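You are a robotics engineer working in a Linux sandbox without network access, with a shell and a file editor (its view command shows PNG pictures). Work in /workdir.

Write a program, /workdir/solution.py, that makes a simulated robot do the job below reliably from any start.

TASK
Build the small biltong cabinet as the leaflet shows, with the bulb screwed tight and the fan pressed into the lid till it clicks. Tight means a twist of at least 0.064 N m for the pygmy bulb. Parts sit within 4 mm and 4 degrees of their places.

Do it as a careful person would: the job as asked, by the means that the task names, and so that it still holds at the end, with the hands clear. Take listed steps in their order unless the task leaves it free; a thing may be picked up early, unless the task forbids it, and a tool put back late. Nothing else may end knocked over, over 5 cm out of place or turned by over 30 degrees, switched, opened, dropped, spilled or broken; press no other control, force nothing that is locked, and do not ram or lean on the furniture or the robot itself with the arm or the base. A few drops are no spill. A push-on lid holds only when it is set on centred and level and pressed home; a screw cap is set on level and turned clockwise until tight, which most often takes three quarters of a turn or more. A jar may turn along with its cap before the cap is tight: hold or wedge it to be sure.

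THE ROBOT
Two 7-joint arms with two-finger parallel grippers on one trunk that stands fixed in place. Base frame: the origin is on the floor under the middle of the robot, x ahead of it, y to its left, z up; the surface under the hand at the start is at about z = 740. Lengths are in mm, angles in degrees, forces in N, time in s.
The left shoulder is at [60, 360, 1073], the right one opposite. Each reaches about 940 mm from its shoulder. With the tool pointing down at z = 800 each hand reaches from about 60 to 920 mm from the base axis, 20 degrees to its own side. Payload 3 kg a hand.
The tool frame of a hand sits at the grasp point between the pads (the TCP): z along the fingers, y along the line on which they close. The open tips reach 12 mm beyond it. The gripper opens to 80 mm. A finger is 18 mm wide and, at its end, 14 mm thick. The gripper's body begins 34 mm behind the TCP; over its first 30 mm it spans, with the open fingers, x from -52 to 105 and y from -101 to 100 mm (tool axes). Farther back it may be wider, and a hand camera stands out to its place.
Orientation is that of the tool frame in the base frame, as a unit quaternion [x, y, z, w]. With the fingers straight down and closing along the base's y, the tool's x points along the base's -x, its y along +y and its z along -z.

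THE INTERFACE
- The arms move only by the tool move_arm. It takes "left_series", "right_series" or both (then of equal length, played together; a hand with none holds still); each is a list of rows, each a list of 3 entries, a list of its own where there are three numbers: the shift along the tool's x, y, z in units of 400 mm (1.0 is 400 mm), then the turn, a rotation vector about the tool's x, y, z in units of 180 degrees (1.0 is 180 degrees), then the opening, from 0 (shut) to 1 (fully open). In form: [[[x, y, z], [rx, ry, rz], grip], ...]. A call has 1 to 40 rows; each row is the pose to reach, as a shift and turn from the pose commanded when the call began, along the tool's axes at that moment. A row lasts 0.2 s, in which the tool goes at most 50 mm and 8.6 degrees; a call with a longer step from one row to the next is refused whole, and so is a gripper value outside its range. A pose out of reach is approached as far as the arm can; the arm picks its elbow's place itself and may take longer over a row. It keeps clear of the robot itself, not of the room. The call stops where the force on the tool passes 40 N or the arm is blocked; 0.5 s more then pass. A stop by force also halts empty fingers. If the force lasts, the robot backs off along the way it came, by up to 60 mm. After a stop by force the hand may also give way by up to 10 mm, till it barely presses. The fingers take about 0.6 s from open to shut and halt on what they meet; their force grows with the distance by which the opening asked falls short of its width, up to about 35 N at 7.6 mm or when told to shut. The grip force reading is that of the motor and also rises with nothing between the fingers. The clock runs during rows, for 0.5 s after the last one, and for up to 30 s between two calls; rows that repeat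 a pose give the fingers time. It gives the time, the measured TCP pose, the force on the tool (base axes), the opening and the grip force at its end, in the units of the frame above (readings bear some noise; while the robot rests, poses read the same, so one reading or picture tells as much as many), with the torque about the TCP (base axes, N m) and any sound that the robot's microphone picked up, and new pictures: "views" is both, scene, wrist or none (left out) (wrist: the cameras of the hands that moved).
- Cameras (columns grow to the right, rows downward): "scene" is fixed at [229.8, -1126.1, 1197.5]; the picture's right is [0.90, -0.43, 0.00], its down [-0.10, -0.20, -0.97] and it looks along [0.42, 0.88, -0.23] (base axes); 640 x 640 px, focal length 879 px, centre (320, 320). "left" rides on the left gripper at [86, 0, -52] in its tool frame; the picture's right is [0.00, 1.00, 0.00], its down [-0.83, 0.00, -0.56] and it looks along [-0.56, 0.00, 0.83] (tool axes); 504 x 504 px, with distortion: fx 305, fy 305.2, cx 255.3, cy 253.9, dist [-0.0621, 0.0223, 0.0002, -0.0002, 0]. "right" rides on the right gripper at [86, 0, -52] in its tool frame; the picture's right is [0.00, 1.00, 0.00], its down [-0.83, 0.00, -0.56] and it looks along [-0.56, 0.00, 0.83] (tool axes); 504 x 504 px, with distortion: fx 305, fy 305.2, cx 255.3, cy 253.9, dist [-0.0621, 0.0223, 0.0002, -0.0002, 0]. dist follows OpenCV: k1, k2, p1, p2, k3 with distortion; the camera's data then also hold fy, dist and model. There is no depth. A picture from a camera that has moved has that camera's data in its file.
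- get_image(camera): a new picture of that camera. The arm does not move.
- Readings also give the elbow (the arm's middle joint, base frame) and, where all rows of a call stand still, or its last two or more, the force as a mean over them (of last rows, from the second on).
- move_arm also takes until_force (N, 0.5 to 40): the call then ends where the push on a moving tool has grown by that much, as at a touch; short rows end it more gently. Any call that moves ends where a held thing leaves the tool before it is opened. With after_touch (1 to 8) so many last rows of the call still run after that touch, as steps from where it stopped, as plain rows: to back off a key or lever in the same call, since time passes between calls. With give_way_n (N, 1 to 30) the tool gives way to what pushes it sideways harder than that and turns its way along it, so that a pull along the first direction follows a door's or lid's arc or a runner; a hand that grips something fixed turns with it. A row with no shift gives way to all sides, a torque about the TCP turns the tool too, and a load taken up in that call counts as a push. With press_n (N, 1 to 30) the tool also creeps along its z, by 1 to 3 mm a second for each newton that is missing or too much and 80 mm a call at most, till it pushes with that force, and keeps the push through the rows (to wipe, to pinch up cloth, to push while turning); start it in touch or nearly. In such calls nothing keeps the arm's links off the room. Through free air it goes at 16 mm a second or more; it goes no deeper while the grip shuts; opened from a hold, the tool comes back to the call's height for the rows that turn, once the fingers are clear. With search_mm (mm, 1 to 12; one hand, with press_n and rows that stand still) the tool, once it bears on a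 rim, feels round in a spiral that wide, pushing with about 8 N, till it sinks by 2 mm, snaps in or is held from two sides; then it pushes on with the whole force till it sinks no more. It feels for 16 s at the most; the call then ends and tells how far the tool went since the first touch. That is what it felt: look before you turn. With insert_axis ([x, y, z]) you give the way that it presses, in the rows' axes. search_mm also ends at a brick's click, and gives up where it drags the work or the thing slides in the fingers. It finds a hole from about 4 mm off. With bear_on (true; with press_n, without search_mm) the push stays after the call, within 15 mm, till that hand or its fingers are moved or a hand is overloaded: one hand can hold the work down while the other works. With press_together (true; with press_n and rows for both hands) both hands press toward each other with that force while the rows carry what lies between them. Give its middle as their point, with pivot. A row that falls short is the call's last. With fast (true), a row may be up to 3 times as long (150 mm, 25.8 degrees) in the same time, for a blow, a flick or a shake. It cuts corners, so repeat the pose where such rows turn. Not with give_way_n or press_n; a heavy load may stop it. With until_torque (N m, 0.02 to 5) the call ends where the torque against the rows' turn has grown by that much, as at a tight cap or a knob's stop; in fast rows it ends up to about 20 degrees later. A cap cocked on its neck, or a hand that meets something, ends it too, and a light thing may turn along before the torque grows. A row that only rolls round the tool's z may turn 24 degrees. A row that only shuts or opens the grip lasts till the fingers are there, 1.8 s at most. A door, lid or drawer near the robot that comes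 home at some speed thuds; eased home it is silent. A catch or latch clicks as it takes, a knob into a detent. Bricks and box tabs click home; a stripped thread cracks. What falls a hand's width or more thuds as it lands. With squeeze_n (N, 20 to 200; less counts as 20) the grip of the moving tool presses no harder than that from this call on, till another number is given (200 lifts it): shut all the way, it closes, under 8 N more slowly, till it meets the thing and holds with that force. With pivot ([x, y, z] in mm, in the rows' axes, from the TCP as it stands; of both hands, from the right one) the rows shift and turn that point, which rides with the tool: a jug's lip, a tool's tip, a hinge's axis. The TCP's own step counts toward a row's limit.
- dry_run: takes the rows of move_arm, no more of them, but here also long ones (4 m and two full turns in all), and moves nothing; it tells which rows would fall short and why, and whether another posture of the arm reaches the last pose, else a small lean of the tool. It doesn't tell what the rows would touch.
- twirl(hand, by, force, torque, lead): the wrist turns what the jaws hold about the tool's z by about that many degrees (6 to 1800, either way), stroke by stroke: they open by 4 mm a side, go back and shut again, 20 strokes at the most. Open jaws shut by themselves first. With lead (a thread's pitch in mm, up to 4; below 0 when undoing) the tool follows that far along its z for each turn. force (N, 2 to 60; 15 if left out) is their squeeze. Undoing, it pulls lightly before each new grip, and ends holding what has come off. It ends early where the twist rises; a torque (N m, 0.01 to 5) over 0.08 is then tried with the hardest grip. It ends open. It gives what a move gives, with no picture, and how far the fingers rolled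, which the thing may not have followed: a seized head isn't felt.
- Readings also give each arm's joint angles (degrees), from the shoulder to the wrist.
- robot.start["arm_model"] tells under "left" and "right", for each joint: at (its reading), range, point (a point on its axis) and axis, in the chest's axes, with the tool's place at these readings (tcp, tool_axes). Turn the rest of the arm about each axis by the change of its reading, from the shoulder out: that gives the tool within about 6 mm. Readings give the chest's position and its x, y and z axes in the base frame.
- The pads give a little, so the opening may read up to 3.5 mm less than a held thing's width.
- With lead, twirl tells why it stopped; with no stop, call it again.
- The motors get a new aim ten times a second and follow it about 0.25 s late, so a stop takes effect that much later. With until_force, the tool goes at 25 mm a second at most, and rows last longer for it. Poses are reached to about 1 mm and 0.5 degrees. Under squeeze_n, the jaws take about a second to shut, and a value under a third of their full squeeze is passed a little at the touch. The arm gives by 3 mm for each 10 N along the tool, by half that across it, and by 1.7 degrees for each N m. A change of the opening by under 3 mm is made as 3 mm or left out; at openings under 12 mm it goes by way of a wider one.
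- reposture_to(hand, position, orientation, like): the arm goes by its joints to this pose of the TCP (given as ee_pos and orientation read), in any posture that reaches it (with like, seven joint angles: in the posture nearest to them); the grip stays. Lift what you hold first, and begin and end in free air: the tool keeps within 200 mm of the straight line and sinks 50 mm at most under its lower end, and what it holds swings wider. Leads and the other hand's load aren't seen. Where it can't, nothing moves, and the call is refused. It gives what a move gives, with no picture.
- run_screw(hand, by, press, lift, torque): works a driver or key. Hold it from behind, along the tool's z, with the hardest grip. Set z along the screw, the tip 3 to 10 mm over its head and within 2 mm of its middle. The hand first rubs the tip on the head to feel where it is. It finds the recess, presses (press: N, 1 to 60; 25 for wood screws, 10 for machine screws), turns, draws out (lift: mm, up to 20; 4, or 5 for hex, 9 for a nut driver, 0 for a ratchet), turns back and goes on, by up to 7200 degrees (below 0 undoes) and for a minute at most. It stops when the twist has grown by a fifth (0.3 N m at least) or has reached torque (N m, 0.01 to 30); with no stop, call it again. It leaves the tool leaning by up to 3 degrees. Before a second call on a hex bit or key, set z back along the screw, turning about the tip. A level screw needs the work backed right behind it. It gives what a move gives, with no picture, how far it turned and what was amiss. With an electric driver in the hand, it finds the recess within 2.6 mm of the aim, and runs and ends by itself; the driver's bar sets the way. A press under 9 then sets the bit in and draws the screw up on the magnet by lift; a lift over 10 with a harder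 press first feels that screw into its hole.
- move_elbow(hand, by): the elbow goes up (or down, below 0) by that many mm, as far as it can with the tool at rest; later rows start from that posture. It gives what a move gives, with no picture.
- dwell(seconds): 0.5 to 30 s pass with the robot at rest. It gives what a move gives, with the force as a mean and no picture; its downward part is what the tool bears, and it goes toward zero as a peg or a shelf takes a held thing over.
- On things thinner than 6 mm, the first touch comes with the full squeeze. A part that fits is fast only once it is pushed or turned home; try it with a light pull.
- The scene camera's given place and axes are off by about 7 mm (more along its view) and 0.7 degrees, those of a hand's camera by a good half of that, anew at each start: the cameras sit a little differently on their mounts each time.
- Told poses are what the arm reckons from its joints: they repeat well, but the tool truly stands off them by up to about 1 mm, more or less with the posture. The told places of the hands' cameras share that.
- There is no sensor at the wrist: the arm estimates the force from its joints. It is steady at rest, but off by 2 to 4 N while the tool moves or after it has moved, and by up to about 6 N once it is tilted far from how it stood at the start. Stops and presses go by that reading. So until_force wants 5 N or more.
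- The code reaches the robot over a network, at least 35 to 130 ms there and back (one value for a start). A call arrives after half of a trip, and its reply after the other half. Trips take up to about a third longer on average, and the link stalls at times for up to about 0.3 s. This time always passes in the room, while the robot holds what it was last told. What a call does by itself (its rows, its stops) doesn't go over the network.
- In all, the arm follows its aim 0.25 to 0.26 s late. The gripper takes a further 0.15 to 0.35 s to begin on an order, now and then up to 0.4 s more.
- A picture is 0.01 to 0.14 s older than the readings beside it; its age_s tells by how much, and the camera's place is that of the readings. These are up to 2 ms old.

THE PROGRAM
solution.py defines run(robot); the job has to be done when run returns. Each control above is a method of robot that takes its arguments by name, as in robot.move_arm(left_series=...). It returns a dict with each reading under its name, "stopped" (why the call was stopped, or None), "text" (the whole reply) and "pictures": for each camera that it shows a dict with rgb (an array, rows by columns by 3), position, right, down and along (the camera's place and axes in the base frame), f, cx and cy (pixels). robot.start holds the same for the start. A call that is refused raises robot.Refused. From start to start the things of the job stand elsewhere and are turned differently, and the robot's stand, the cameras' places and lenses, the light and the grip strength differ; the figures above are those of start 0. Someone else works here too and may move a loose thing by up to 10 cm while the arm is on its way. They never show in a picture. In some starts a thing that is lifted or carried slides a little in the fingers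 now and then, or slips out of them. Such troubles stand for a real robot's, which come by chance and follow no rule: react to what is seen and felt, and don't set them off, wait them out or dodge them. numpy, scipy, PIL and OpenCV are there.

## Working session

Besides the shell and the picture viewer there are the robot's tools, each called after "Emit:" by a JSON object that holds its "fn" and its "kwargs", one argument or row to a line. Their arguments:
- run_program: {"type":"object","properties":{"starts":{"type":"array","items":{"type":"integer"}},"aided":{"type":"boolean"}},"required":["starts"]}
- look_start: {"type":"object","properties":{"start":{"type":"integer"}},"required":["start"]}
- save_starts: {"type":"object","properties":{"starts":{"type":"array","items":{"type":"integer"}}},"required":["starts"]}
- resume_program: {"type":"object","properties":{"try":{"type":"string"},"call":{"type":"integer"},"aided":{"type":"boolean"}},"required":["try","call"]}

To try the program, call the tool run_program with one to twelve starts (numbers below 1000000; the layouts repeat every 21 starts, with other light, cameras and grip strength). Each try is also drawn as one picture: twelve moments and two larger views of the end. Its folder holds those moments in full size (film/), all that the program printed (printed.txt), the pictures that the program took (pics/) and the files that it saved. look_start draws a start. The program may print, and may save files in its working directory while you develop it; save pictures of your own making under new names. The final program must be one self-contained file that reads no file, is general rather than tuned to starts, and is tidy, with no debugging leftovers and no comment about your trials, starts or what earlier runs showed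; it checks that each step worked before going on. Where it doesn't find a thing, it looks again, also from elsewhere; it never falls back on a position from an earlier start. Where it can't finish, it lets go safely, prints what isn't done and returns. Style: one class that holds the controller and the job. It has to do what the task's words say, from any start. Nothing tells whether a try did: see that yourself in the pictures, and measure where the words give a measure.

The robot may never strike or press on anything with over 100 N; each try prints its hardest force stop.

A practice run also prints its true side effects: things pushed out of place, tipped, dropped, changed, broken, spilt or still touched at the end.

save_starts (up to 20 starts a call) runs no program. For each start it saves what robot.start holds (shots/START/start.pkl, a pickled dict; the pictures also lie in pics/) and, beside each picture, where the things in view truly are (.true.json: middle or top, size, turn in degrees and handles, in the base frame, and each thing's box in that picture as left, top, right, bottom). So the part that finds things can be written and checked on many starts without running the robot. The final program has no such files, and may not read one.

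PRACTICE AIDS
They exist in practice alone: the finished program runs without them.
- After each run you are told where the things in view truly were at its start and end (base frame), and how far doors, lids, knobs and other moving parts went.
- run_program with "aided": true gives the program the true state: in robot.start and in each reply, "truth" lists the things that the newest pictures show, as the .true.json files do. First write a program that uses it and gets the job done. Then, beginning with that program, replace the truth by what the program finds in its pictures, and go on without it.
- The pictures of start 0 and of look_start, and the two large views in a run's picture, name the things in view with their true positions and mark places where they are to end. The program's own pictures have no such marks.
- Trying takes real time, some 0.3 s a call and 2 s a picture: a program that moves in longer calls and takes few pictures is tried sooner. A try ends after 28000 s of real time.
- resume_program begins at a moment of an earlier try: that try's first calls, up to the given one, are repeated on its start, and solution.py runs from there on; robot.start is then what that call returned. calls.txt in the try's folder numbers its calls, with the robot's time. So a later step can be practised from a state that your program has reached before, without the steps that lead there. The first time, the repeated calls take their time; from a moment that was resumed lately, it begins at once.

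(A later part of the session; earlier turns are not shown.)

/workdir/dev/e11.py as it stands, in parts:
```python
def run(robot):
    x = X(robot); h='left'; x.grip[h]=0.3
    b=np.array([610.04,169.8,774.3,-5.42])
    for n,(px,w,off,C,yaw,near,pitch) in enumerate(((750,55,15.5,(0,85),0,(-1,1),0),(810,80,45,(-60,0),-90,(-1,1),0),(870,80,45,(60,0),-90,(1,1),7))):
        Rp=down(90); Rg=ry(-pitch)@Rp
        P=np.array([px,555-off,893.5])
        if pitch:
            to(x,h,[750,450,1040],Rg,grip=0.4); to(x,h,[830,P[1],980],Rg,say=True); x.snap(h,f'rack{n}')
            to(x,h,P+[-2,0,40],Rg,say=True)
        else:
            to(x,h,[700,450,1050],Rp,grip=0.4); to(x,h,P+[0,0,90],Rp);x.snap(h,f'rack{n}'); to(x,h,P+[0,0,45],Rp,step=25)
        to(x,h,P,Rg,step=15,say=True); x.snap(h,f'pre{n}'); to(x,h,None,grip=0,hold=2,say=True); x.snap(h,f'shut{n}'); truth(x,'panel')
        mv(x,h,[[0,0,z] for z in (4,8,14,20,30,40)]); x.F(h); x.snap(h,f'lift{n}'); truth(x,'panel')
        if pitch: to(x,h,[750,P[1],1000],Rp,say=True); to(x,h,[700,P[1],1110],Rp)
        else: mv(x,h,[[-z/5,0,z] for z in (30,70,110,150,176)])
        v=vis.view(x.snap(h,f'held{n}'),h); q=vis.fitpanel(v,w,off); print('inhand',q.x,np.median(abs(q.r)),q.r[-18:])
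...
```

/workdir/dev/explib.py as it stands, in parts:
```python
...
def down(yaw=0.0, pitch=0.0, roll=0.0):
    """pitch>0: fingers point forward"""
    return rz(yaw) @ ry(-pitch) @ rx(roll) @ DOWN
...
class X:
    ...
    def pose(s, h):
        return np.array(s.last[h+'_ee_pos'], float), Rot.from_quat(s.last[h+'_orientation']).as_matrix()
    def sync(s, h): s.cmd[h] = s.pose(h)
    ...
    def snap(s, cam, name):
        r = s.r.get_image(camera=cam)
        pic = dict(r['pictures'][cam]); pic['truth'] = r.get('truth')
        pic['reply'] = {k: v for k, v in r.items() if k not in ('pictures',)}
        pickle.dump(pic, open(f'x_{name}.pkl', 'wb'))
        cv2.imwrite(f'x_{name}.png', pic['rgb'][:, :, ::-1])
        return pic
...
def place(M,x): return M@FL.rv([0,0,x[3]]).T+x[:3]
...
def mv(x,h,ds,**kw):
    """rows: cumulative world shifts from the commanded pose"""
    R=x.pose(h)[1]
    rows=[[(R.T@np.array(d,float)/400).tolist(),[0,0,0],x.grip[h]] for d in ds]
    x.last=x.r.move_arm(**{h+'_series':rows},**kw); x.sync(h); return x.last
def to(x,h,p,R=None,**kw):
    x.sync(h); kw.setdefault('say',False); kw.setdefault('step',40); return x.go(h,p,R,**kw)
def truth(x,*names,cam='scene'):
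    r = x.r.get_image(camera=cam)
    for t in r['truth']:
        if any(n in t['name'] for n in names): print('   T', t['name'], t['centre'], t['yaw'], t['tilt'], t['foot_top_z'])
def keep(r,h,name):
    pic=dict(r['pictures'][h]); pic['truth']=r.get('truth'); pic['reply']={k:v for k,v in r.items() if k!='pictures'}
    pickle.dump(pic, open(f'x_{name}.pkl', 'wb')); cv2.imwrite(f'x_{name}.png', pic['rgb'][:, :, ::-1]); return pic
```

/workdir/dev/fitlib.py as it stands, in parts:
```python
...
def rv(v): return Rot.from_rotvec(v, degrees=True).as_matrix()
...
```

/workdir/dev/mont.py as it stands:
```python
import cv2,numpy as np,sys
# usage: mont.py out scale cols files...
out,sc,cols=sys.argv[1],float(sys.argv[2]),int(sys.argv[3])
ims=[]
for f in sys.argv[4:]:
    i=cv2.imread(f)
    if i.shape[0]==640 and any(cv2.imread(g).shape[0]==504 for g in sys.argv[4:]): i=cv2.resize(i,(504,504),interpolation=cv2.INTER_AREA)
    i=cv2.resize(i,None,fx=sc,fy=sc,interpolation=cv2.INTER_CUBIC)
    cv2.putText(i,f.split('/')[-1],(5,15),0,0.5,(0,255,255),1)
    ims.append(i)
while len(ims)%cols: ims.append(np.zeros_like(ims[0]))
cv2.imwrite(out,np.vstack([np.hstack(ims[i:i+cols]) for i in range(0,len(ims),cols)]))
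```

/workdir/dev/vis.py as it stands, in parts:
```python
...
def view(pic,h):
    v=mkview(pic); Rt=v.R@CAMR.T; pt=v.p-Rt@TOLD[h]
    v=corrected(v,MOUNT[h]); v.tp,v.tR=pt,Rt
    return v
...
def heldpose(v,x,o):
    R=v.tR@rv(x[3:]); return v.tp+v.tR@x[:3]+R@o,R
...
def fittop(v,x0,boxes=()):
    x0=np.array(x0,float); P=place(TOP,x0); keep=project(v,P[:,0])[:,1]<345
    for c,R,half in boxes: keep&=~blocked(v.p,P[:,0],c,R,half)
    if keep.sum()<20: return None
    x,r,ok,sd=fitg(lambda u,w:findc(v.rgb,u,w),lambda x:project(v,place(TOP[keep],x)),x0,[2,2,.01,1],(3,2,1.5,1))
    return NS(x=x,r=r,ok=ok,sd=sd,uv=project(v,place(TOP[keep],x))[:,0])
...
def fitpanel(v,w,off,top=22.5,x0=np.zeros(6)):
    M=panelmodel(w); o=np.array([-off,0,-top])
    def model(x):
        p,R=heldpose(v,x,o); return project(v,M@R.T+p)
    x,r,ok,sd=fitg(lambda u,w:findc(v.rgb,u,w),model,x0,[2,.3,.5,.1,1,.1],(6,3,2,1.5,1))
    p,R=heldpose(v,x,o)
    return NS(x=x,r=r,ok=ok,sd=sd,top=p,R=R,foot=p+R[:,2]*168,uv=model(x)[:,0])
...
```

Emit:
{"fn": "resume_program", "kwargs": {
  "try": "014_start0",
  "call": 356,
  "aided": true
}}

```text
start 0: the program ran to its end; ended at 713 s after 79 calls; force stops 0; side effects: none; picture: runs/015_start0/film.png
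truly, at the start (base frame, mm): cabinet base middle [822.0, 193.0, 768.0], turned -79.0 degrees; grooved post middle [738.0, 417.0, 843.0], turned -90.0 degrees; grooved post middle [738.0, 353.0, 843.0], turned -90.0 degrees; grooved post middle [802.0, 417.0, 843.0], turned -90.0 degrees; grooved post middle [802.0, 353.0, 843.0], turned -90.0 degrees; clear wide panel middle [810.0, 555.0, 832.0], turned -90.0 degrees; notched end panel middle [690.0, 555.0, 832.0], turned -90.0 degrees; clear wide panel middle [870.0, 555.0, 832.0], turned -90.0 degrees; notched end panel middle [750.0, 555.0, 832.0], turned -90.0 degrees; hanging rod middle [660.0, -150.0, 764.0], turned -90.0 degrees; hanging rod middle [694.0, -150.0, 764.0], turned -90.0 degrees; hanging rod middle [730.0, -150.0, 764.0], turned -90.0 degrees; slotted drip shield middle [867.0, 5.0, 778.0], turned -105.0 degrees; cabinet lid middle [883.0, -187.0, 756.0], turned -95.0 degrees; pygmy bulb middle [670.0, 15.0, 771.0], turned -90.0 degrees; blue fan middle [746.0, -2.0, 756.0], turned -81.0 degrees
truly, at the end (base frame, mm): cabinet base middle [611.0, 170.0, 768.0], turned -95.0 degrees; grooved post middle [543.0, 91.0, 847.0], turned -95.0 degrees; grooved post middle [663.0, 79.0, 847.0], turned -95.0 degrees; grooved post middle [559.0, 260.0, 848.0], turned -95.0 degrees; grooved post middle [679.0, 249.0, 847.0], turned -95.0 degrees; clear wide panel middle [551.0, 176.0, 859.0], turned 84.0 degrees; notched end panel middle [604.0, 85.0, 859.0], turned 174.0 degrees; clear wide panel middle [870.0, 555.0, 832.0], turned -90.0 degrees; notched end panel middle [620.0, 255.0, 859.0], turned 175.0 degrees; hanging rod middle [660.0, -150.0, 764.0], turned -90.0 degrees; hanging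 rod middle [694.0, -150.0, 764.0], turned -90.0 degrees; hanging rod middle [730.0, -150.0, 764.0], turned -90.0 degrees; slotted drip shield middle [611.0, 170.0, 813.0], turned -85.0 degrees; cabinet lid middle [883.0, -187.0, 756.0], turned -95.0 degrees; blue fan middle [746.0, -2.0, 756.0], turned -81.0 degrees; clear lamp glass middle [650.0, 810.0, 785.0], turned -90.0 degrees
7] w 32.0 0.2 q [-62.7, 83.4, 104.9, 95.5, -87.0, 99.6, -208.6]  
left t 675.9 at [ 720.9  415.2 1035.9] err [-149.1  -94.8  142.4] [-1.62  0.06 27.78] F [1.4, -2.1, 1.4] T [0.19, 0.18, 0.12] w 32.0 0.0 q [-62.1, 85.7, 106.5, 95.5, -89.2, 101.5, -208.5]  
left t 677.8 at [ 720.9  415.4 1035.8] err [ 0.   0.2 -0.1] [0. 0. 0.] F [1.1, -2.5, 1.6] T [0.24, 0.16, 0.11] w 0.0 27.0 q [-62.1, 85.6, 106.5, 95.5, -89.2, 101.5, -208.5]  
   T clear wide panel [551.0, 176.0, 859.0] 84.0 0 [775.0, 943.0]
   T notched end panel [604.0, 85.0, 859.0] 174.0 0 [775.0, 943.0]
   T clear wide panel [870.0, 555.0, 832.0] -90.0 0 [748.0, 916.0]
   T notched end panel [620.0, 255.0, 859.0] 175.0 0 [775.0, 943.0]
   F [-0.2, -2.7, 2.0] [0.38, 0.0, 0.06] [720.6, 416.5, 1045.2] 0.0
   T clear wide panel [551.0, 176.0, 859.0] 84.0 0 [775.0, 943.0]
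   T notched end panel [604.0, 85.0, 859.0] 174.0 0 [775.0, 943.0]
   T clear wide panel [870.0, 555.0, 832.0] -90.0 0 [748.0, 916.0]
   T notched end panel [620.0, 255.0, 859.0] 175.0 0 [775.0, 943.0]
left t 681.3 at [ 720.6  416.6 1045.2] err [-29.4 -93.4  45.2] [ 0.08 -6.8  27.84] F [-0.2, -2.6, 2.1] T [0.35, 0.0, 0.06] w 0.0 27.4 q [-62.0, 84.6, 106.9, 94.8, -88.2, 101.8, -208.8]  
inhand [-1.81 -0.76  0.1   0.06 -0.66 -0.05] 0.4682366197806844 [-0.03 -0.04 -0.43 -2.08  2.32  0.88  0.94  0.96  0.76  0.02 -0.15  0.33
  0.18  0.11  0.02 -0.02 -0.1  -0.19]
left t 687.5 at [ 674.5  209.2 1110.2] err [0.5 0.3 0.2] [-0.08  0.08  0.48] F [-0.4, -2.1, 2.0] T [0.1, 0.01, 0.04] w 0.0 27.3 q [-45.4, 67.2, 102.0, 89.7, -66.7, 101.2, -45.9]  
gap [-1.74 -4.19 10.04] [ 0.33  0.23 -0.    0.22] -0.35948063739033387
   depth 4.009131468268947 [-0.1, -3.6, 0.8]
   down [676.0, 213.5, 931.1] [0.1, -2.6, 2.1] None
   seat [676.4, 213.6, 913.2] [-2.0, -1.6, 2.0] None
   T grooved post [543.0, 91.0, 847.0] -95.0 0 [750.0, 945.0]
   T grooved post [663.0, 79.0, 847.0] -95.0 0 [750.0, 945.0]
   T grooved post [559.0, 260.0, 848.0] -95.0 0 [750.0, 945.0]
   T grooved post [679.0, 249.0, 847.0] -95.0 0 [750.0, 945.0]
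   T clear wide panel [551.0, 176.0, 859.0] 84.0 0 [775.0, 943.0]
   T notched end panel [604.0, 85.0, 859.0] 174.0 0 [775.0, 943.0]
   T clear wide panel [870.0, 555.0, 832.0] -90.0 0 [748.0, 916.0]
   T notched end panel [620.0, 255.0, 859.0] 175.0 0 [775.0, 943.0]
left t 710.0 at [ 617.4  169.5 1089.2] err [ 0.  -0.5 -0.7] [ 0.25 -0.08  0.07] F [-0.1, -1.7, 0.7] T [0.26, -0.09, -0.05] w 24.1 0.0 q [-38.8, 58.3, 90.2, 84.5, -43.5, 106.7, 49.3]
```

```bash
cd /workdir; grep -v -E "end panel|grooved" runs/015_start0/printed.txt | cut -c1-210 | head -40; python dev/mont.py /tmp/m.png 1 3 runs/015_start0/x_{rack1,held1,h1_0,rack2,pre2,shut2,lift2,h2_0,tops0}.png
```

```text
left t 598.7 at [749.5 539.1 892.8] err [-0.5 -0.4 -0.7] [-0.  -0.  -0.4] F [0.5, -3.0, 1.6] T [0.19, 0.19, 0.02] w 32.0 0.1 q [-14.6, 40.0, 0.1, 86.4, -0.1, 53.5, 75.1]  
left t 600.4 at [749.5 539.1 892.7] err [ 0.   0.  -0.1] [0. 0. 0.] F [0.6, -2.9, 1.5] T [0.18, 0.2, 0.01] w 4.0 35.4 q [-14.6, 40.0, 0.1, 86.5, -0.1, 53.5, 75.1]  
   T clear wide panel [810.0, 555.0, 832.0] -90.0 0 [748.0, 916.0]
   T clear wide panel [870.0, 555.0, 832.0] -90.0 0 [748.0, 916.0]
   F [0.0, -3.0, 1.3] [0.32, 0.01, 0.07] [749.6, 538.8, 933.4] 4.0
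   T clear wide panel [810.0, 555.0, 832.0] -90.0 0 [748.0, 916.0]
   T clear wide panel [870.0, 555.0, 832.0] -90.0 0 [748.0, 916.0]
inhand [-0.03  0.13 -0.18  0.05  0.81  0.01] 0.10087323667993667 [ 0.02  0.12  0.2  -1.03 -0.45 -0.39 -0.15  0.14  0.13 -0.04 -0.02  0.
  0.01  0.01  0.02  0.02  0.03  0.  ]
left t 609.6 at [ 602.8  256.7 1110. ] err [0.2 0.8 0. ] [ 0.01  0.11 -0.31] F [-2.0, -1.6, 0.1] T [-0.04, -0.22, -0.08] w 4.0 34.6 q [-5.2, -0.7, 15.9, 113.5, 0.2, 67.3, 5.0]  
gap [-2.04 -0.36 10.57] [-0.83 -0.3  -0.    0.09] 0.24296497554865937
   depth 3.791526227291797 [0.9, -3.3, 1.3]
   down [604.6, 256.5, 929.9] [0.5, -2.8, 1.4] None
   seat [604.5, 256.3, 927.8] [-0.8, -2.4, 2.1] stopped in row 5 (left hand): the force on the tool changed by as much as was asked; the commanded pose now lies on the row's line, as far along as the tool got
   T clear wide panel [810.0, 555.0, 832.0] -90.0 0 [748.0, 916.0]
   T clear wide panel [870.0, 555.0, 832.0] -90.0 0 [748.0, 916.0]
left t 635.0 at [810.9 509.8 893.2] err [ 0.9 -0.2 -0.3] [ 0.   -0.32 -0.16] F [-1.1, -2.2, 1.6] T [0.14, -0.18, 0.01] w 32.0 0.1 q [-10.4, 51.5, -1.4, 66.3, 1.3, 62.0, 77.9]  
left t 636.7 at [810.3 510.2 892.4] err [-0.6  0.4 -0.8] [0.   0.32 0.16] F [-1.3, -2.8, 0.5] T [0.25, -0.11, 0.01] w 4.0 34.8 q [-10.4, 51.6, -1.5, 66.1, 1.3, 62.3, 78.1]  
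   T clear wide panel [811.0, 555.0, 832.0] -90.0 0 [748.0, 916.0]
   T clear wide panel [870.0, 555.0, 832.0] -90.0 0 [748.0, 916.0]
   F [0.7, -1.3, 0.7] [0.03, 0.06, 0.11] [810.7, 509.4, 933.0] 4.0
   T clear wide panel [811.0, 554.0, 873.0] -90.0 0 [788.0, 957.0]
   T clear wide panel [870.0, 555.0, 832.0] -90.0 0 [748.0, 916.0]
inhand [-0.22  0.08 -0.01 -0.04  0.02  0.01] 0.07147175535363798 [ 0.74  0.4   0.01 -0.07 -0.05 -0.02  0.03 -0.08  0.02 -0.02  0.01  0.03
  0.02  0.01  0.   -0.01 -0.02 -0.05]
left t 647.9 at [ 552.9  220.1 1110.1] err [-1.7 -0.2  0.1] [ 0.15 -0.17  0.15] F [0.6, -1.0, 0.1] T [0.17, 0.11, -0.02] w 4.0 35.0 q [-3.0, -8.1, 18.1, 121.6, 2.5, 66.0, -81.4]  
gap [ 0.88 -0.17  9.62] [-0.42  0.19 -0.    0.13] -0.4744396299865059
   depth 3.5010437597430837 [-1.0, -2.8, 1.0]
   down [554.6, 220.9, 930.8] [-0.5, -2.0, 0.5] None
   seat [554.9, 220.3, 919.3] [-1.0, -2.2, 3.1] stopped in row 9 (left hand): the force on the tool changed by as much as was asked; the commanded pose now lies on the row's line, as far along as the tool got
   T clear wide panel [551.0, 176.0, 859.0] 84.0 0 [775.0, 943.0]
   T clear wide panel [870.0, 555.0, 832.0] -90.0 0 [748.0, 916.0]
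left t 674.1 at [ 720.4  415.1 1036.4] err [-109.6  -94.9   56.4] [-1.62  0.06 27.78] F [-0.3, -1.8, -0.4] T [0.16, 0.03, 0.11] w 32.0 0.1 q [-62.8, 83.5, 104.9, 95.5, -87.0, 99.6, -208.6]  
left t 675.0 at [ 720.6  415.3 1036.1] err [-147.4  -94.7  102.6] [-1.62  0.06 27.78] F [-0.2, -1.4, -1.1] T [0.18, -0.03, 0.07] w 32.0 0.2 q [-62.7, 83.4, 104.9, 95.5, -87.0, 99.6, -208.6]  
left t 675.9 at [ 720.9  415.2 1035.9] err [-149.1  -94.8  142.4] [-1.62  0.06 27.78] F [1.4, -2.1, 1.4] T [0.19, 0.18, 0.12] w 32.0 0.0 q [-62.1, 85.7, 106.5, 95.5, -89.2, 101.5, -208.5]  
left t 677.8 at [ 720.9  415.4 1035.8] err [ 0.   0.2 -0.1] [0. 0. 0.] F [1.1, -2.5, 1.6] T [0.24, 0.16, 0.11] w 0.0 27.0 q [-62.1, 85.6, 106.5, 95.5, -89.2, 101.5, -208.5]  
   T clear wide panel [551.0, 176.0, 859.0] 84.0 0 [775.0, 943.0]
   T clear wide panel [870.0, 555.0, 832.0] -90.0 0 [748.0, 916.0]
   F [-0.2, -2.7, 2.0] [0.38, 0.0, 0.06] [720.6, 416.5, 1045.2] 0.0
   T clear wide panel [551.0, 176.0, 859.0] 84.0 0 [775.0, 943.0]
```

View /tmp/m.png

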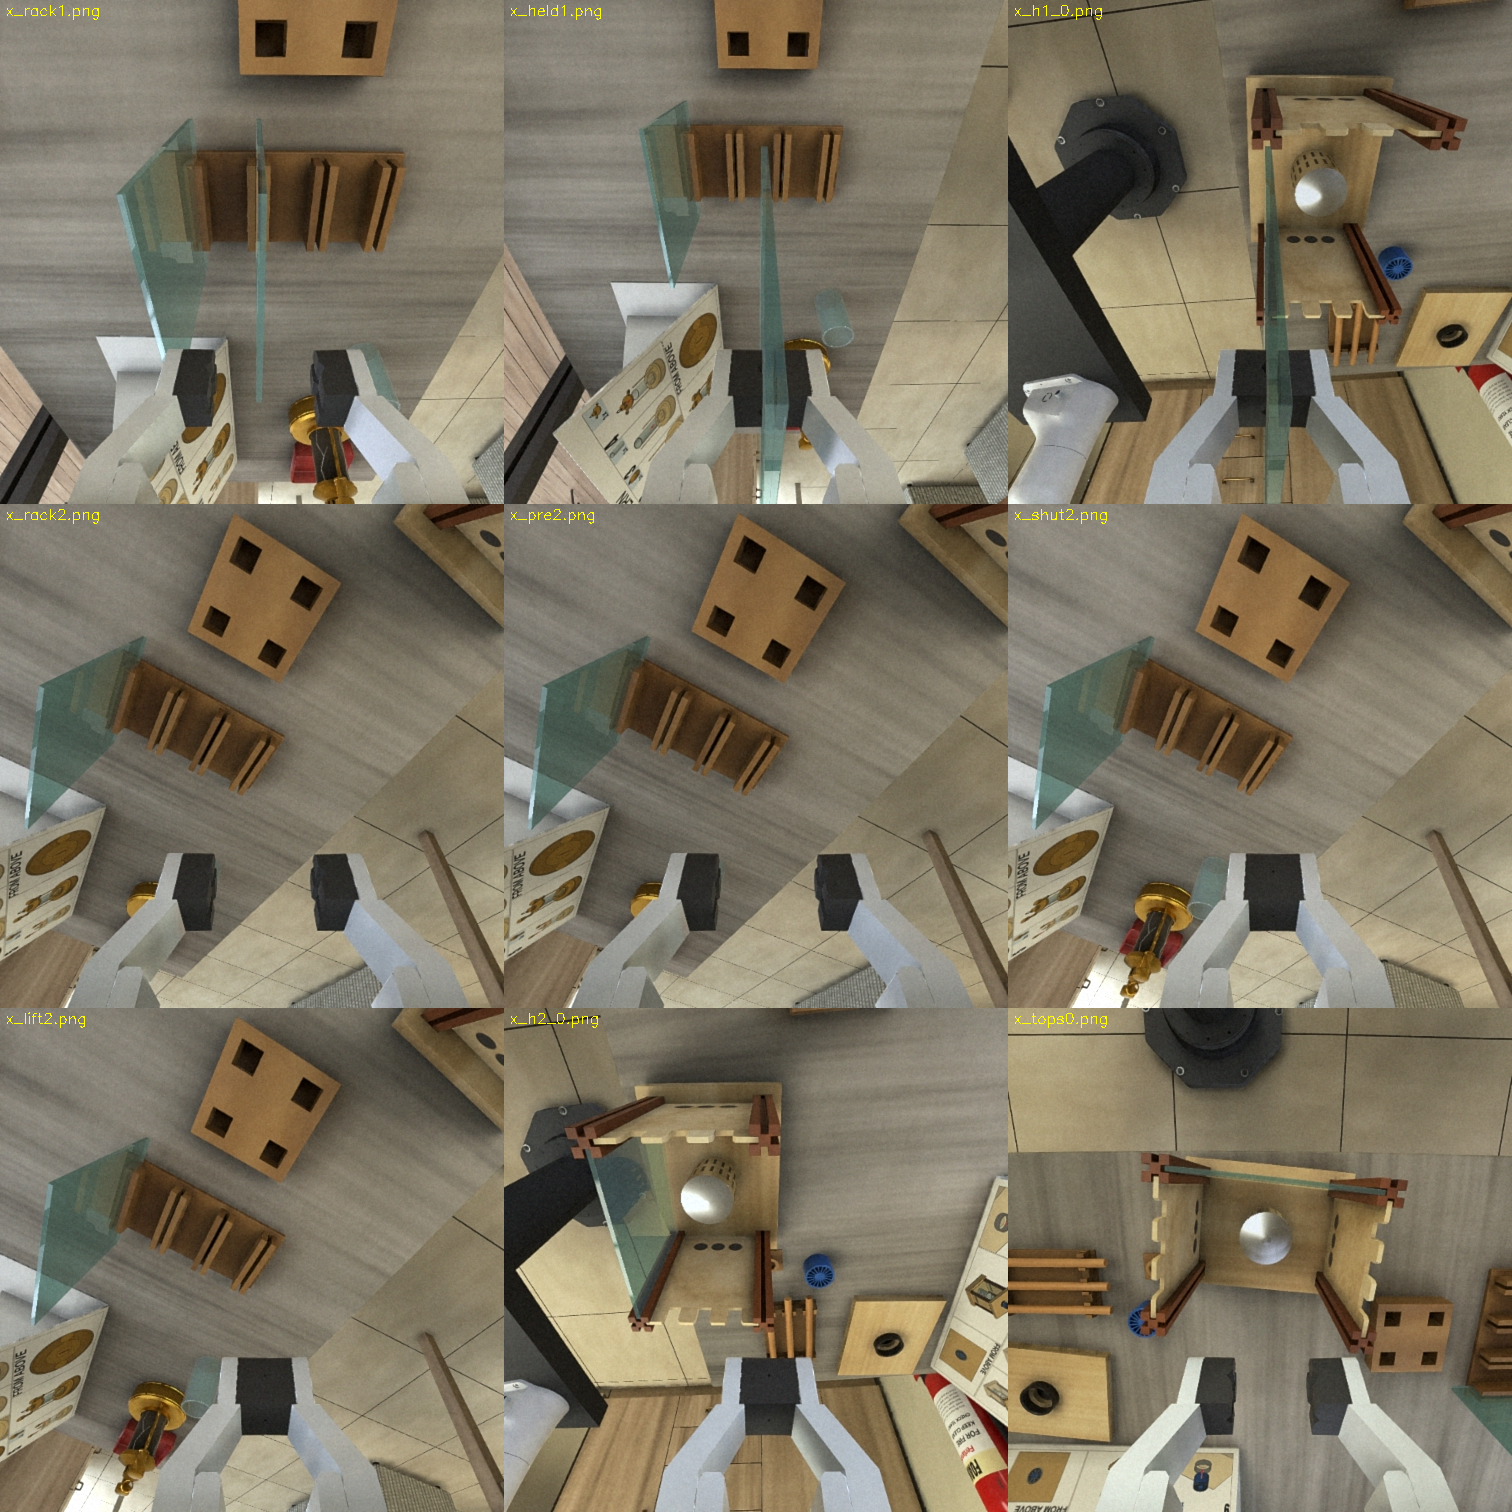

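```bash
cd /workdir; awk '$2>660 && $2<676' runs/015_start0/calls.txt | tr '\n' ';'
sed -i 's/enumerate(((750,55,15.5,(0,85),0,(-1,1),0),(810,80,45,(-60,0),-90,(-1,1),0),(870,80,45,(60,0),-90,(1,1),7)))/enumerate(((870,80,45,(60,0),-90,(1,1),7),),2)/; s/to(x,h,\[750,450,1040\],Rg,grip=0.4)/to(x,h,[650,350,1040],down(0),grip=0.4); to(x,h,[750,450,1040],Rg)/' dev/e11.py; cat dev/explib.py dev/e11.py > solution.py
```

```text
402 661.4 s move_arm;403 663.8 s move_arm;404 665.2 s move_arm;405 666.8 s move_arm;406 666.9 s get_image;407 672.6 s move_arm;408 674.1 s move_arm;409 674.2 s get_image;410 675.0 s move_arm;411 675.9 s move_arm;412 675.9 s get_image;
```

Emit:
{"fn": "resume_program", "kwargs": {
  "try": "015_start0",
  "call": 406,
  "aided": true
}}

```text
start 0: the program ran to its end; ended at 716 s after 30 calls; force stops 0; side effects: none; picture: runs/016_start0/film.png
truly, at the start (base frame, mm): cabinet base middle [822.0, 193.0, 768.0], turned -79.0 degrees; grooved post middle [738.0, 417.0, 843.0], turned -90.0 degrees; grooved post middle [738.0, 353.0, 843.0], turned -90.0 degrees; grooved post middle [802.0, 417.0, 843.0], turned -90.0 degrees; grooved post middle [802.0, 353.0, 843.0], turned -90.0 degrees; clear wide panel middle [810.0, 555.0, 832.0], turned -90.0 degrees; notched end panel middle [690.0, 555.0, 832.0], turned -90.0 degrees; clear wide panel middle [870.0, 555.0, 832.0], turned -90.0 degrees; notched end panel middle [750.0, 555.0, 832.0], turned -90.0 degrees; hanging rod middle [660.0, -150.0, 764.0], turned -90.0 degrees; hanging rod middle [694.0, -150.0, 764.0], turned -90.0 degrees; hanging rod middle [730.0, -150.0, 764.0], turned -90.0 degrees; slotted drip shield middle [867.0, 5.0, 778.0], turned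 -105.0 degrees; cabinet lid middle [883.0, -187.0, 756.0], turned -95.0 degrees; pygmy bulb middle [670.0, 15.0, 771.0], turned -90.0 degrees; blue fan middle [746.0, -2.0, 756.0], turned -81.0 degrees
truly, at the end (base frame, mm): cabinet base middle [611.0, 170.0, 768.0], turned -95.0 degrees; grooved post middle [543.0, 89.0, 848.0], turned -95.0 degrees; grooved post middle [663.0, 77.0, 848.0], turned -95.0 degrees; grooved post middle [559.0, 262.0, 848.0], turned -95.0 degrees; grooved post middle [679.0, 252.0, 848.0], turned -95.0 degrees; clear wide panel middle [551.0, 176.0, 859.0], turned 84.0 degrees; notched end panel middle [603.0, 83.0, 859.0], turned 174.0 degrees; clear wide panel middle [671.0, 168.0, 975.0], turned 85.0 degrees; notched end panel middle [620.0, 257.0, 859.0], turned 175.0 degrees; hanging rod middle [660.0, -150.0, 764.0], turned -90.0 degrees; hanging rod middle [694.0, -150.0, 764.0], turned -90.0 degrees; hanging rod middle [730.0, -150.0, 764.0], turned -90.0 degrees; slotted drip shield middle [611.0, 170.0, 813.0], turned -85.0 degrees; cabinet lid middle [883.0, -187.0, 756.0], turned -95.0 degrees; blue fan middle [746.0, -2.0, 756.0], turned -81.0 degrees; clear lamp glass middle [650.0, 810.0, 785.0], turned -90.0 degrees
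[-2.7  0.   0.3] [0.   1.13 0.  ] F [-4.5, -1.7, 2.0] T [0.05, 0.6, 0.1] w 5.0 34.5 q [-10.1, 65.1, -1.6, 43.1, 2.9, 65.7, 78.3]  
   T clear wide panel [551.0, 176.0, 859.0] 84.0 0 [775.0, 943.0]
   T notched end panel [604.0, 85.0, 859.0] 174.0 0 [775.0, 943.0]
   T clear wide panel [869.0, 555.0, 832.0] -90.0 1 [748.0, 916.0]
   T notched end panel [620.0, 255.0, 859.0] 175.0 0 [775.0, 943.0]
   F [0.0, -1.5, 2.3] [0.0, 0.05, -0.06] [869.4, 510.2, 933.7] 4.0
   T clear wide panel [551.0, 176.0, 859.0] 84.0 0 [775.0, 943.0]
   T notched end panel [604.0, 85.0, 859.0] 174.0 0 [775.0, 943.0]
   T clear wide panel [877.0, 555.0, 873.0] -90.0 7 [789.0, 956.0]
   T notched end panel [620.0, 255.0, 859.0] 175.0 0 [775.0, 943.0]
left t 687.3 at [ 751.1  509.1 1000. ] err [ 1.1 -0.9  0. ] [ 0.08  0.08 -0.16] F [-1.9, -2.8, -0.4] T [0.16, -0.23, 0.08] w 4.0 35.8 q [-9.4, 31.9, -3.5, 83.6, 1.9, 64.5, 76.7]  
inhand [-0.78  0.15 -0.17  0.01  0.4   0.01] 0.14254590538042022 [-0.43  0.76  1.01  0.7   0.51  0.23 -0.03 -0.37 -0.41  0.08  0.07  0.05
  0.02 -0.01 -0.03 -0.04 -0.06 -0.09]
left t 695.8 at [ 673.8  209.4 1110.3] err [-0.2  0.5  0.3] [ 0.07 -0.25 -0.01] F [0.3, -1.8, -1.3] T [0.32, 0.04, 0.02] w 4.0 35.0 q [-2.2, 13.9, 18.0, 95.4, -4.7, 71.3, -78.6]  
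gap [ 0.76 -0.87  9.79] [-0.35  0.45 -0.    0.44] -0.5078870602553138
   depth 2.1839474394989793 [-0.1, -2.1, 4.6]
   down [673.4, 211.4, 1056.8] [-1.5, -1.8, 0.1] stopped in row 10 (left hand): the force on the tool changed by as much as was asked; the commanded pose now lies on the row's line, as far along as the tool got
   seat [673.7, 210.6, 1048.4] [-1.1, -1.7, 1.4] stopped in row 8 (left hand): the force on the tool changed by as much as was asked; the commanded pose now lies on the row's line, as far along as the tool got
   T grooved post [543.0, 89.0, 848.0] -95.0 1 [750.0, 945.0]
   T grooved post [663.0, 77.0, 848.0] -95.0 2 [750.0, 946.0]
   T grooved post [559.0, 262.0, 848.0] -95.0 1 [750.0, 945.0]
   T grooved post [679.0, 252.0, 848.0] -95.0 2 [750.0, 945.0]
   T clear wide panel [551.0, 176.0, 859.0] 84.0 0 [775.0, 943.0]
   T notched end panel [603.0, 83.0, 859.0] 174.0 1 [775.0, 943.0]
   T clear wide panel [671.0, 168.0, 975.0] 85.0 44 [859.0, 1091.0]
   T notched end panel [620.0, 257.0, 859.0] 175.0 1 [775.0, 943.0]
left t 712.3 at [ 617.7  170.3 1090.2] err [0.3 0.3 0.3] [-0.09  0.04  0.13] F [0.7, -2.0, 1.1] T [0.21, 0.01, -0.03] w 24.1 0.0 q [8.3, 19.5, 10.0, 87.3, 3.0, 92.6, 18.1]
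```

```bash
cd /workdir; python dev/mont.py /tmp/m.png 0.8 3 runs/016_start0/x_{rack2,pre2,shut2,lift2,h2_0,tops0}.png; grep -v -E "end panel|grooved" runs/016_start0/printed.txt | cut -c1-210 | head -8; tail -1 runs/016_start0/calls.txt
```

```text
left t 677.1 at [829.4 510.6 979.4] err [-0.6  0.6 -0.6] [-0.24  0.27 -0.01] F [-0.2, -2.6, 0.8] T [0.16, -0.04, 0.03] w 32.0 0.0 q [-10.5, 45.9, -1.4, 64.7, 2.9, 62.8, 77.4]  
left t 678.4 at [868.2 509.2 934.2] err [ 0.2 -0.8  0.7] [0.24 0.11 0.01] F [0.3, -2.5, 2.0] T [0.21, -0.05, 0.07] w 32.0 0.0 q [-10.0, 61.9, -1.6, 43.1, 2.6, 68.2, 78.5]  
left t 679.7 at [870.2 510.5 893.1] err [ 0.2  0.5 -0.4] [-0.   -0.29  0.  ] F [0.2, -0.6, 2.6] T [-0.06, 0.08, 0.09] w 32.0 0.0 q [-10.1, 64.7, -1.5, 44.2, 3.0, 64.0, 78.2]  
left t 681.7 at [867.5 510.5 893.4] err [-2.7  0.   0.3] [0.   1.13 0.  ] F [-4.5, -1.7, 2.0] T [0.05, 0.6, 0.1] w 5.0 34.5 q [-10.1, 65.1, -1.6, 43.1, 2.9, 65.7, 78.3]  
   T clear wide panel [551.0, 176.0, 859.0] 84.0 0 [775.0, 943.0]
   T clear wide panel [869.0, 555.0, 832.0] -90.0 1 [748.0, 916.0]
   F [0.0, -1.5, 2.3] [0.0, 0.05, -0.06] [869.4, 510.2, 933.7] 4.0
   T clear wide panel [551.0, 176.0, 859.0] 84.0 0 [775.0, 943.0]
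436 716.0 s move_arm
```

View /tmp/m.png

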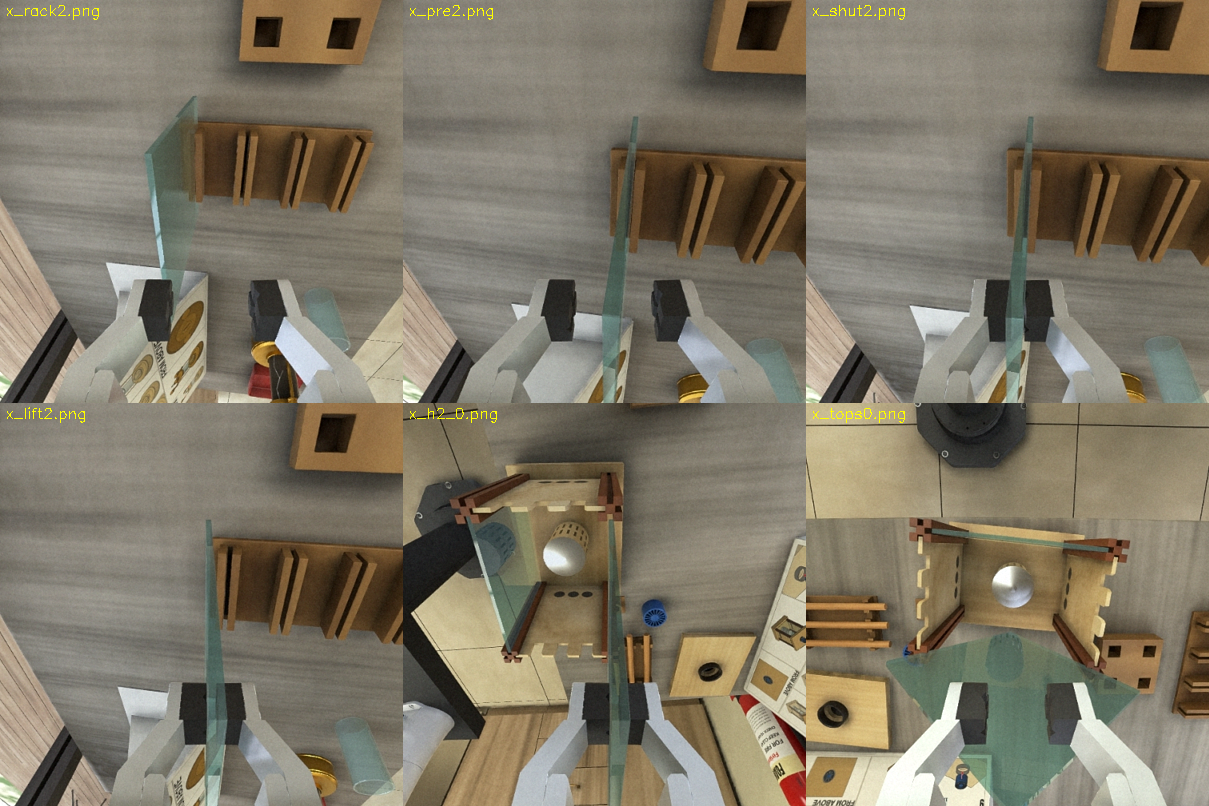

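```bash
cd /workdir; awk '$2>690 && $2<702' runs/016_start0/calls.txt | tr '\n' ';'
cat >> dev/explib.py <<'EOF'
def cyc(x,h,d,w=(0,0,0),zs=(5,8,6,4,2,0),**kw):
    """shift d, world rotation vector w (deg), ending with a descent"""
    R=x.pose(h)[1]
    rows=[[(R.T@(np.array(d,float)+[0,0,z])/400).tolist(),(R.T@np.array(w,float)/180).tolist(),x.grip[h]] for z in zs]
    x.last=x.r.move_arm(**{h+'_series':rows},**kw); x.sync(h); return x.last
EOF
cat > dev/e12.py <<'EOF'
def run(robot):
    x = X(robot); h='left'; x.grip[h]=0
    b=np.array([610.04,169.8,774.3,-5.42]); w,off=80,45; near,far=(1,1),(1,-1); o=np.array([-off,0,-22.5])
    nom=lambda k:np.r_[place(np.array([k[0]*60,k[1]*85,170.5]),b),b[3]]
    r=cyc(x,h,[30,0,-10],views='wrist'); v=vis.view(keep(r,h,'side'),h)
    q=vis.fitpanel(v,w,off); print('inhand',q.x)
    A,B=(vis.fittop(v,nom(k),[(q.top+q.R[:,2]*84,q.R,np.array([w+1,3,85.]))]).x for k in (near,far)); print(A-nom(near),B-nom(far))
    span=(B-A)[:3]; u=-span/np.linalg.norm(span); side=np.cross([0,0,1],u)
    for t in range(6):
        p,Rq=vis.heldpose(v,q.x,o)
        A=vis.fittop(v,A,[(p+Rq[:,2]*84,Rq,np.array([w+1,3,85.]))]).x
        foot=p+Rq[:,2]*168; mid=A[:3]+span/2
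        e=[(foot+s*w*Rq[:,0]-mid)@side for s in (1,-1)]; al=(foot-mid)@u; hz=foot[2]-mid[2]
        want=np.array([u,np.cross([0,0,-1],u),[0,0,-1]]).T; rot=np.degrees(Rot.from_matrix(want@Rq.T).as_rotvec())
        print('across',np.array(e),'along',round(al,2),'h',round(hz,2),'rot',rot)
        if max(map(abs,e))<0.5 and abs(al)<0.8 and hz<6: break
        rot[:2]*=np.abs(rot[:2])>0.35
        d=mid+[0,0,4]-(v.tp+vis.rv(rot)@(foot-v.tp))
        r=cyc(x,h,d,rot,views='wrist'); v=vis.view(keep(r,h,f'h{t}'),h)
    r=mv(x,h,[[0,0,-z] for z in (2,4,hz+1.5,hz+3,hz+4.5,hz+4.5)],views='wrist'); v2=vis.view(keep(r,h,'probe'),h)
    print('depth',v.tp[2]-v2.tp[2]-hz,r[h+'_ft_force'],r[h+'_ft_torque'],vis.fitpanel(v2,w,off,x0=q.x).x-q.x)
    r=mv(x,h,[[0,0,-z] for z in np.arange(4,158,4)],until_force=8); print('   down',r[h+'_ee_pos'],r[h+'_ft_force'],r['stopped'])
    r=mv(x,h,[[0,0,-z] for z in np.arange(2,20,2)],until_force=8); print('   seat',r[h+'_ee_pos'],r[h+'_ft_force'],r['stopped'])
    to(x,h,None,grip=0.3,hold=2); mv(x,h,[[0,0,z] for z in (10,25,50,80,100)]); truth(x,'post','panel')
    to(x,h,[500,450,1050],down(0)); to(x,h,[400,500,1000],down(0))
    h='right'
    for n,(px,sx) in enumerate(((660,31),(694,0),(730,-31))):
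        to(x,h,[px,-150,1000],down(0),grip=0.28,say=True); to(x,h,[px,-150,800],down(0)); to(x,h,[px,-150,785],down(90),say=True); x.snap(h,f'prerod{n}')
        to(x,h,[px,-150,766],down(90),step=8,say=True);  to(x,h,None,grip=0,hold=2,say=True,squeeze_n=200); x.snap(h,f'shut{n}')
        mv(x,h,[[0,0,z] for z in (8,20,50,90,130,170,210)]); x.snap(h,f'rod{n}'); truth(x,'rod')
        T=place(np.array([sx,0,0.]),b)+[1,0,0]; R=down(90+b[3])
        to(x,h,[T[0],T[1],976],R,say=True); to(x,h,[T[0],T[1],955],R,step=10,say=True); x.snap(h,f'over{n}')
        r=mv(x,h,[[0,0,-z] for z in np.arange(2,32,2)],until_force=6); print('   seat',r[h+'_ee_pos'],r[h+'_ft_force'],r['stopped']); truth(x,'rod')
        to(x,h,None,grip=0.22,hold=2,say=True); mv(x,h,[[0,0,z] for z in (10,25,50,70)]); truth(x,'rod','post','panel')
        to(x,h,[600,-100,1000],down(45))
EOF
cat dev/explib.py dev/e12.py > solution.py
```

```text
424 692.8 s move_arm;425 695.8 s move_arm;426 696.6 s move_arm;427 698.4 s move_arm;428 700.8 s move_arm;
```

```bash
cd /workdir; sed -i 's/to(x,h,\[px,-150,800\],down(0)); to(x,h,\[px,-150,785\],down(90),say=True)/to(x,h,[px,-150,900],down(90)); x.snap(h,f"rods{n}"); to(x,h,[px,-150,795],down(90),step=25,say=True)/' dev/e12.py; cat dev/explib.py dev/e12.py > solution.py
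```

```text
(no output)
```

Emit:
{"fn": "resume_program", "kwargs": {
  "try": "016_start0",
  "call": 425,
  "aided": true
}}

```text
start 0: the program ran to its end; ended at 798 s after 70 calls; force stops 0; side effects: none; picture: runs/017_start0/film.png
truly, at the start (base frame, mm): cabinet base middle [822.0, 193.0, 768.0], turned -79.0 degrees; grooved post middle [738.0, 417.0, 843.0], turned -90.0 degrees; grooved post middle [738.0, 353.0, 843.0], turned -90.0 degrees; grooved post middle [802.0, 417.0, 843.0], turned -90.0 degrees; grooved post middle [802.0, 353.0, 843.0], turned -90.0 degrees; clear wide panel middle [810.0, 555.0, 832.0], turned -90.0 degrees; notched end panel middle [690.0, 555.0, 832.0], turned -90.0 degrees; clear wide panel middle [870.0, 555.0, 832.0], turned -90.0 degrees; notched end panel middle [750.0, 555.0, 832.0], turned -90.0 degrees; hanging rod middle [660.0, -150.0, 764.0], turned -90.0 degrees; hanging rod middle [694.0, -150.0, 764.0], turned -90.0 degrees; hanging rod middle [730.0, -150.0, 764.0], turned -90.0 degrees; slotted drip shield middle [867.0, 5.0, 778.0], turned -105.0 degrees; cabinet lid middle [883.0, -187.0, 756.0], turned -95.0 degrees; pygmy bulb middle [670.0, 15.0, 771.0], turned -90.0 degrees; blue fan middle [746.0, -2.0, 756.0], turned -81.0 degrees
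truly, at the end (base frame, mm): cabinet base middle [611.0, 170.0, 768.0], turned -95.0 degrees; grooved post middle [543.0, 91.0, 848.0], turned -94.0 degrees; grooved post middle [663.0, 80.0, 847.0], turned -95.0 degrees; grooved post middle [559.0, 260.0, 847.0], turned -95.0 degrees; grooved post middle [678.0, 249.0, 847.0], turned -95.0 degrees; clear wide panel middle [551.0, 176.0, 859.0], turned 85.0 degrees; notched end panel middle [603.0, 85.0, 859.0], turned 174.0 degrees; clear wide panel middle [671.0, 165.0, 859.0], turned 85.0 degrees; notched end panel middle [620.0, 255.0, 859.0], turned 175.0 degrees; hanging rod middle [641.0, 166.0, 928.0], turned -96.0 degrees; hanging rod middle [611.0, 170.0, 928.0], turned -96.0 degrees; hanging rod middle [580.0, 172.0, 928.0], turned -95.0 degrees; slotted drip shield middle [611.0, 170.0, 813.0], turned -85.0 degrees; cabinet lid middle [883.0, -187.0, 756.0], turned -95.0 degrees; blue fan middle [746.0, -2.0, 756.0], turned -81.0 degrees
.7  999.5] err [ 0.1  1.3 -0.5] [-0.34  0.34  0.34] F [-0.3, 1.0, -1.3] T [-0.12, -0.1, -0.21] w 22.7 0.1 q [11.8, 31.5, 7.3, 84.5, -4.4, 64.6, 19.6]  
right t 779.8 at [ 730.1 -150.5  794.7] err [ 0.1 -0.5 -0.3] [ 0.08 -0.24 -0.49] F [-0.5, 0.8, -0.4] T [-0.02, -0.16, -0.19] w 22.7 0.1 q [2.6, 49.7, 17.6, 88.3, -19.1, 44.8, -61.5]  
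right t 781.3 at [ 730.3 -149.6  766.8] err [0.3 0.4 0.8] [0.32 0.32 0.16] F [0.4, 0.7, -0.1] T [0.1, -0.17, -0.11] w 22.7 0.0 q [3.1, 53.2, 17.2, 86.4, -19.5, 43.6, -62.1]  
right t 783.0 at [ 730.2 -149.6  766.7] err [-0.1  0.  -0.1] [0. 0. 0.] F [0.4, 0.6, -0.3] T [0.1, -0.17, -0.11] w 10.8 34.6 q [3.1, 53.2, 17.2, 86.4, -19.5, 43.6, -62.0]  
   T hanging rod [641.0, 166.0, 928.0] -96.0 9 [921.0, 935.0]
   T hanging rod [611.0, 170.0, 928.0] -96.0 9 [921.0, 935.0]
   T hanging rod [729.0, -149.0, 974.0] -90.0 9 [967.0, 982.0]
right t 787.8 at [578.7 172.  976.6] err [-1.5 -0.7  0.6] [ 0.4  -0.1   0.48] F [0.3, -0.2, -3.2] T [0.04, -0.07, -0.08] w 10.8 34.8 q [29.0, 43.2, 24.4, 72.2, -17.6, 68.0, -31.0]  
right t 789.0 at [580.3 172.  955. ] err [ 0.1 -0.7  0. ] [-0.32  0.02 -0.01] F [1.2, 0.8, -0.2] T [-0.1, 0.11, -0.09] w 10.8 34.6 q [29.6, 44.9, 23.7, 72.1, -18.2, 66.8, -30.3]  
   seat [579.8, 172.8, 930.5] [-0.2, 0.5, 0.3] stopped in row 15 (right hand): the force on the tool changed by as much as was asked; the commanded pose now lies on the row's line, as far along as the tool got
   T hanging rod [641.0, 166.0, 928.0] -96.0 9 [921.0, 935.0]
   T hanging rod [611.0, 170.0, 928.0] -96.0 9 [921.0, 935.0]
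   T hanging rod [580.0, 172.0, 928.0] -95.0 9 [921.0, 935.0]
right t 794.4 at [579.9 172.8 930.5] err [0.1 0.  0. ] [0. 0. 0.] F [0.0, 0.5, -0.3] T [0.03, -0.12, -0.03] w 17.6 0.0 q [29.6, 46.3, 23.3, 73.5, -18.6, 63.9, -30.0]  
   T grooved post [543.0, 91.0, 848.0] -94.0 0 [750.0, 945.0]
   T grooved post [663.0, 80.0, 847.0] -95.0 0 [750.0, 945.0]
   T grooved post [559.0, 260.0, 847.0] -95.0 0 [750.0, 945.0]
   T grooved post [678.0, 249.0, 847.0] -95.0 0 [750.0, 945.0]
   T clear wide panel [551.0, 176.0, 859.0] 85.0 0 [775.0, 943.0]
   T notched end panel [603.0, 85.0, 859.0] 174.0 0 [775.0, 943.0]
   T clear wide panel [671.0, 165.0, 859.0] 85.0 0 [775.0, 943.0]
   T notched end panel [620.0, 255.0, 859.0] 175.0 0 [775.0, 943.0]
   T hanging rod [641.0, 166.0, 928.0] -96.0 9 [921.0, 935.0]
   T hanging rod [611.0, 170.0, 928.0] -96.0 9 [921.0, 935.0]
   T hanging rod [580.0, 172.0, 928.0] -95.0 9 [921.0, 935.0]
```

```bash
cd /workdir; python dev/mont.py /tmp/m.png 0.8 3 runs/017_start0/x_{side,probe,rods0,shut0,over0,over2}.png; head -10 runs/017_start0/printed.txt | cut -c1-170;  grep -E "seat|hanging" runs/017_start0/printed.txt | cut -c1-90; tail -1 runs/017_start0/calls.txt
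```

```text
inhand [ 1.18  0.04  0.12 -0.01 -0.44  0.  ]
[-0.41  0.46 -0.   -0.38] [-0.31 -0.23 -0.    0.28]
across [-30.58 -29.28] along 2.74 h 10.38 rot [0.49 0.06 0.47]
across [-0.06 -0.19] along 0.24 h 2.99 rot [-0.07  0.14 -0.05]
depth 3.9439397002100804 [-0.1, -3.2, 1.0] [0.37, -0.1, 0.18] [ 0.17 -0.03 -0.01  0.03  0.06 -0.  ]
   down [673.1, 207.9, 930.5] [-0.3, -3.5, 0.7] None
   seat [673.6, 208.0, 920.4] [-0.9, -3.5, 0.6] stopped in row 9 (left hand): the force on the tool changed by as much as was asked; the commanded pose now lies on the ro
   T grooved post [543.0, 91.0, 847.0] -95.0 0 [750.0, 945.0]
   T grooved post [663.0, 79.0, 847.0] -95.0 0 [750.0, 945.0]
   T grooved post [559.0, 260.0, 847.0] -95.0 0 [750.0, 945.0]
   seat [673.6, 208.0, 920.4] [-0.9, -3.5, 0.6] stopped in row 9 (left hand): the force on
   T hanging rod [660.0, -151.0, 975.0] -90.0 9 [968.0, 981.0]
   T hanging rod [694.0, -150.0, 764.0] -90.0 9 [757.0, 771.0]
   T hanging rod [730.0, -150.0, 764.0] -90.0 9 [757.0, 771.0]
   seat [641.7, 165.6, 930.2] [1.0, 1.3, 1.3] stopped in row 15 (right hand): the force on
   T hanging rod [642.0, 166.0, 928.0] -95.0 9 [921.0, 935.0]
   T hanging rod [694.0, -150.0, 764.0] -90.0 9 [757.0, 771.0]
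   T hanging rod [730.0, -150.0, 764.0] -90.0 9 [757.0, 771.0]
   T hanging rod [642.0, 166.0, 928.0] -95.0 9 [921.0, 935.0]
   T hanging rod [694.0, -150.0, 764.0] -90.0 9 [757.0, 771.0]
   T hanging rod [730.0, -150.0, 764.0] -90.0 9 [757.0, 771.0]
   T hanging rod [642.0, 166.0, 928.0] -95.0 9 [921.0, 935.0]
   T hanging rod [694.0, -151.0, 974.0] -90.0 10 [967.0, 981.0]
   T hanging rod [730.0, -150.0, 764.0] -90.0 9 [757.0, 771.0]
   seat [611.2, 170.4, 931.0] [0.8, 2.0, -0.6] stopped in row 15 (right hand): the force o
   T hanging rod [641.0, 166.0, 928.0] -95.0 9 [921.0, 935.0]
   T hanging rod [611.0, 170.0, 928.0] -96.0 9 [921.0, 935.0]
   T hanging rod [730.0, -150.0, 764.0] -90.0 9 [757.0, 771.0]
   T hanging rod [641.0, 166.0, 928.0] -96.0 9 [921.0, 935.0]
   T hanging rod [611.0, 170.0, 928.0] -96.0 9 [921.0, 935.0]
   T hanging rod [730.0, -150.0, 764.0] -90.0 9 [757.0, 771.0]
   T hanging rod [641.0, 166.0, 928.0] -96.0 9 [921.0, 935.0]
   T hanging rod [611.0, 170.0, 928.0] -96.0 9 [921.0, 935.0]
   T hanging rod [729.0, -149.0, 974.0] -90.0 9 [967.0, 982.0]
   seat [579.8, 172.8, 930.5] [-0.2, 0.5, 0.3] stopped in row 15 (right hand): the force o
   T hanging rod [641.0, 166.0, 928.0] -96.0 9 [921.0, 935.0]
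   T hanging rod [611.0, 170.0, 928.0] -96.0 9 [921.0, 935.0]
   T hanging rod [580.0, 172.0, 928.0] -95.0 9 [921.0, 935.0]
   T hanging rod [641.0, 166.0, 928.0] -96.0 9 [921.0, 935.0]
   T hanging rod [611.0, 170.0, 928.0] -96.0 9 [921.0, 935.0]
   T hanging rod [580.0, 172.0, 928.0] -95.0 9 [921.0, 935.0]
495 798.1 s move_arm
```

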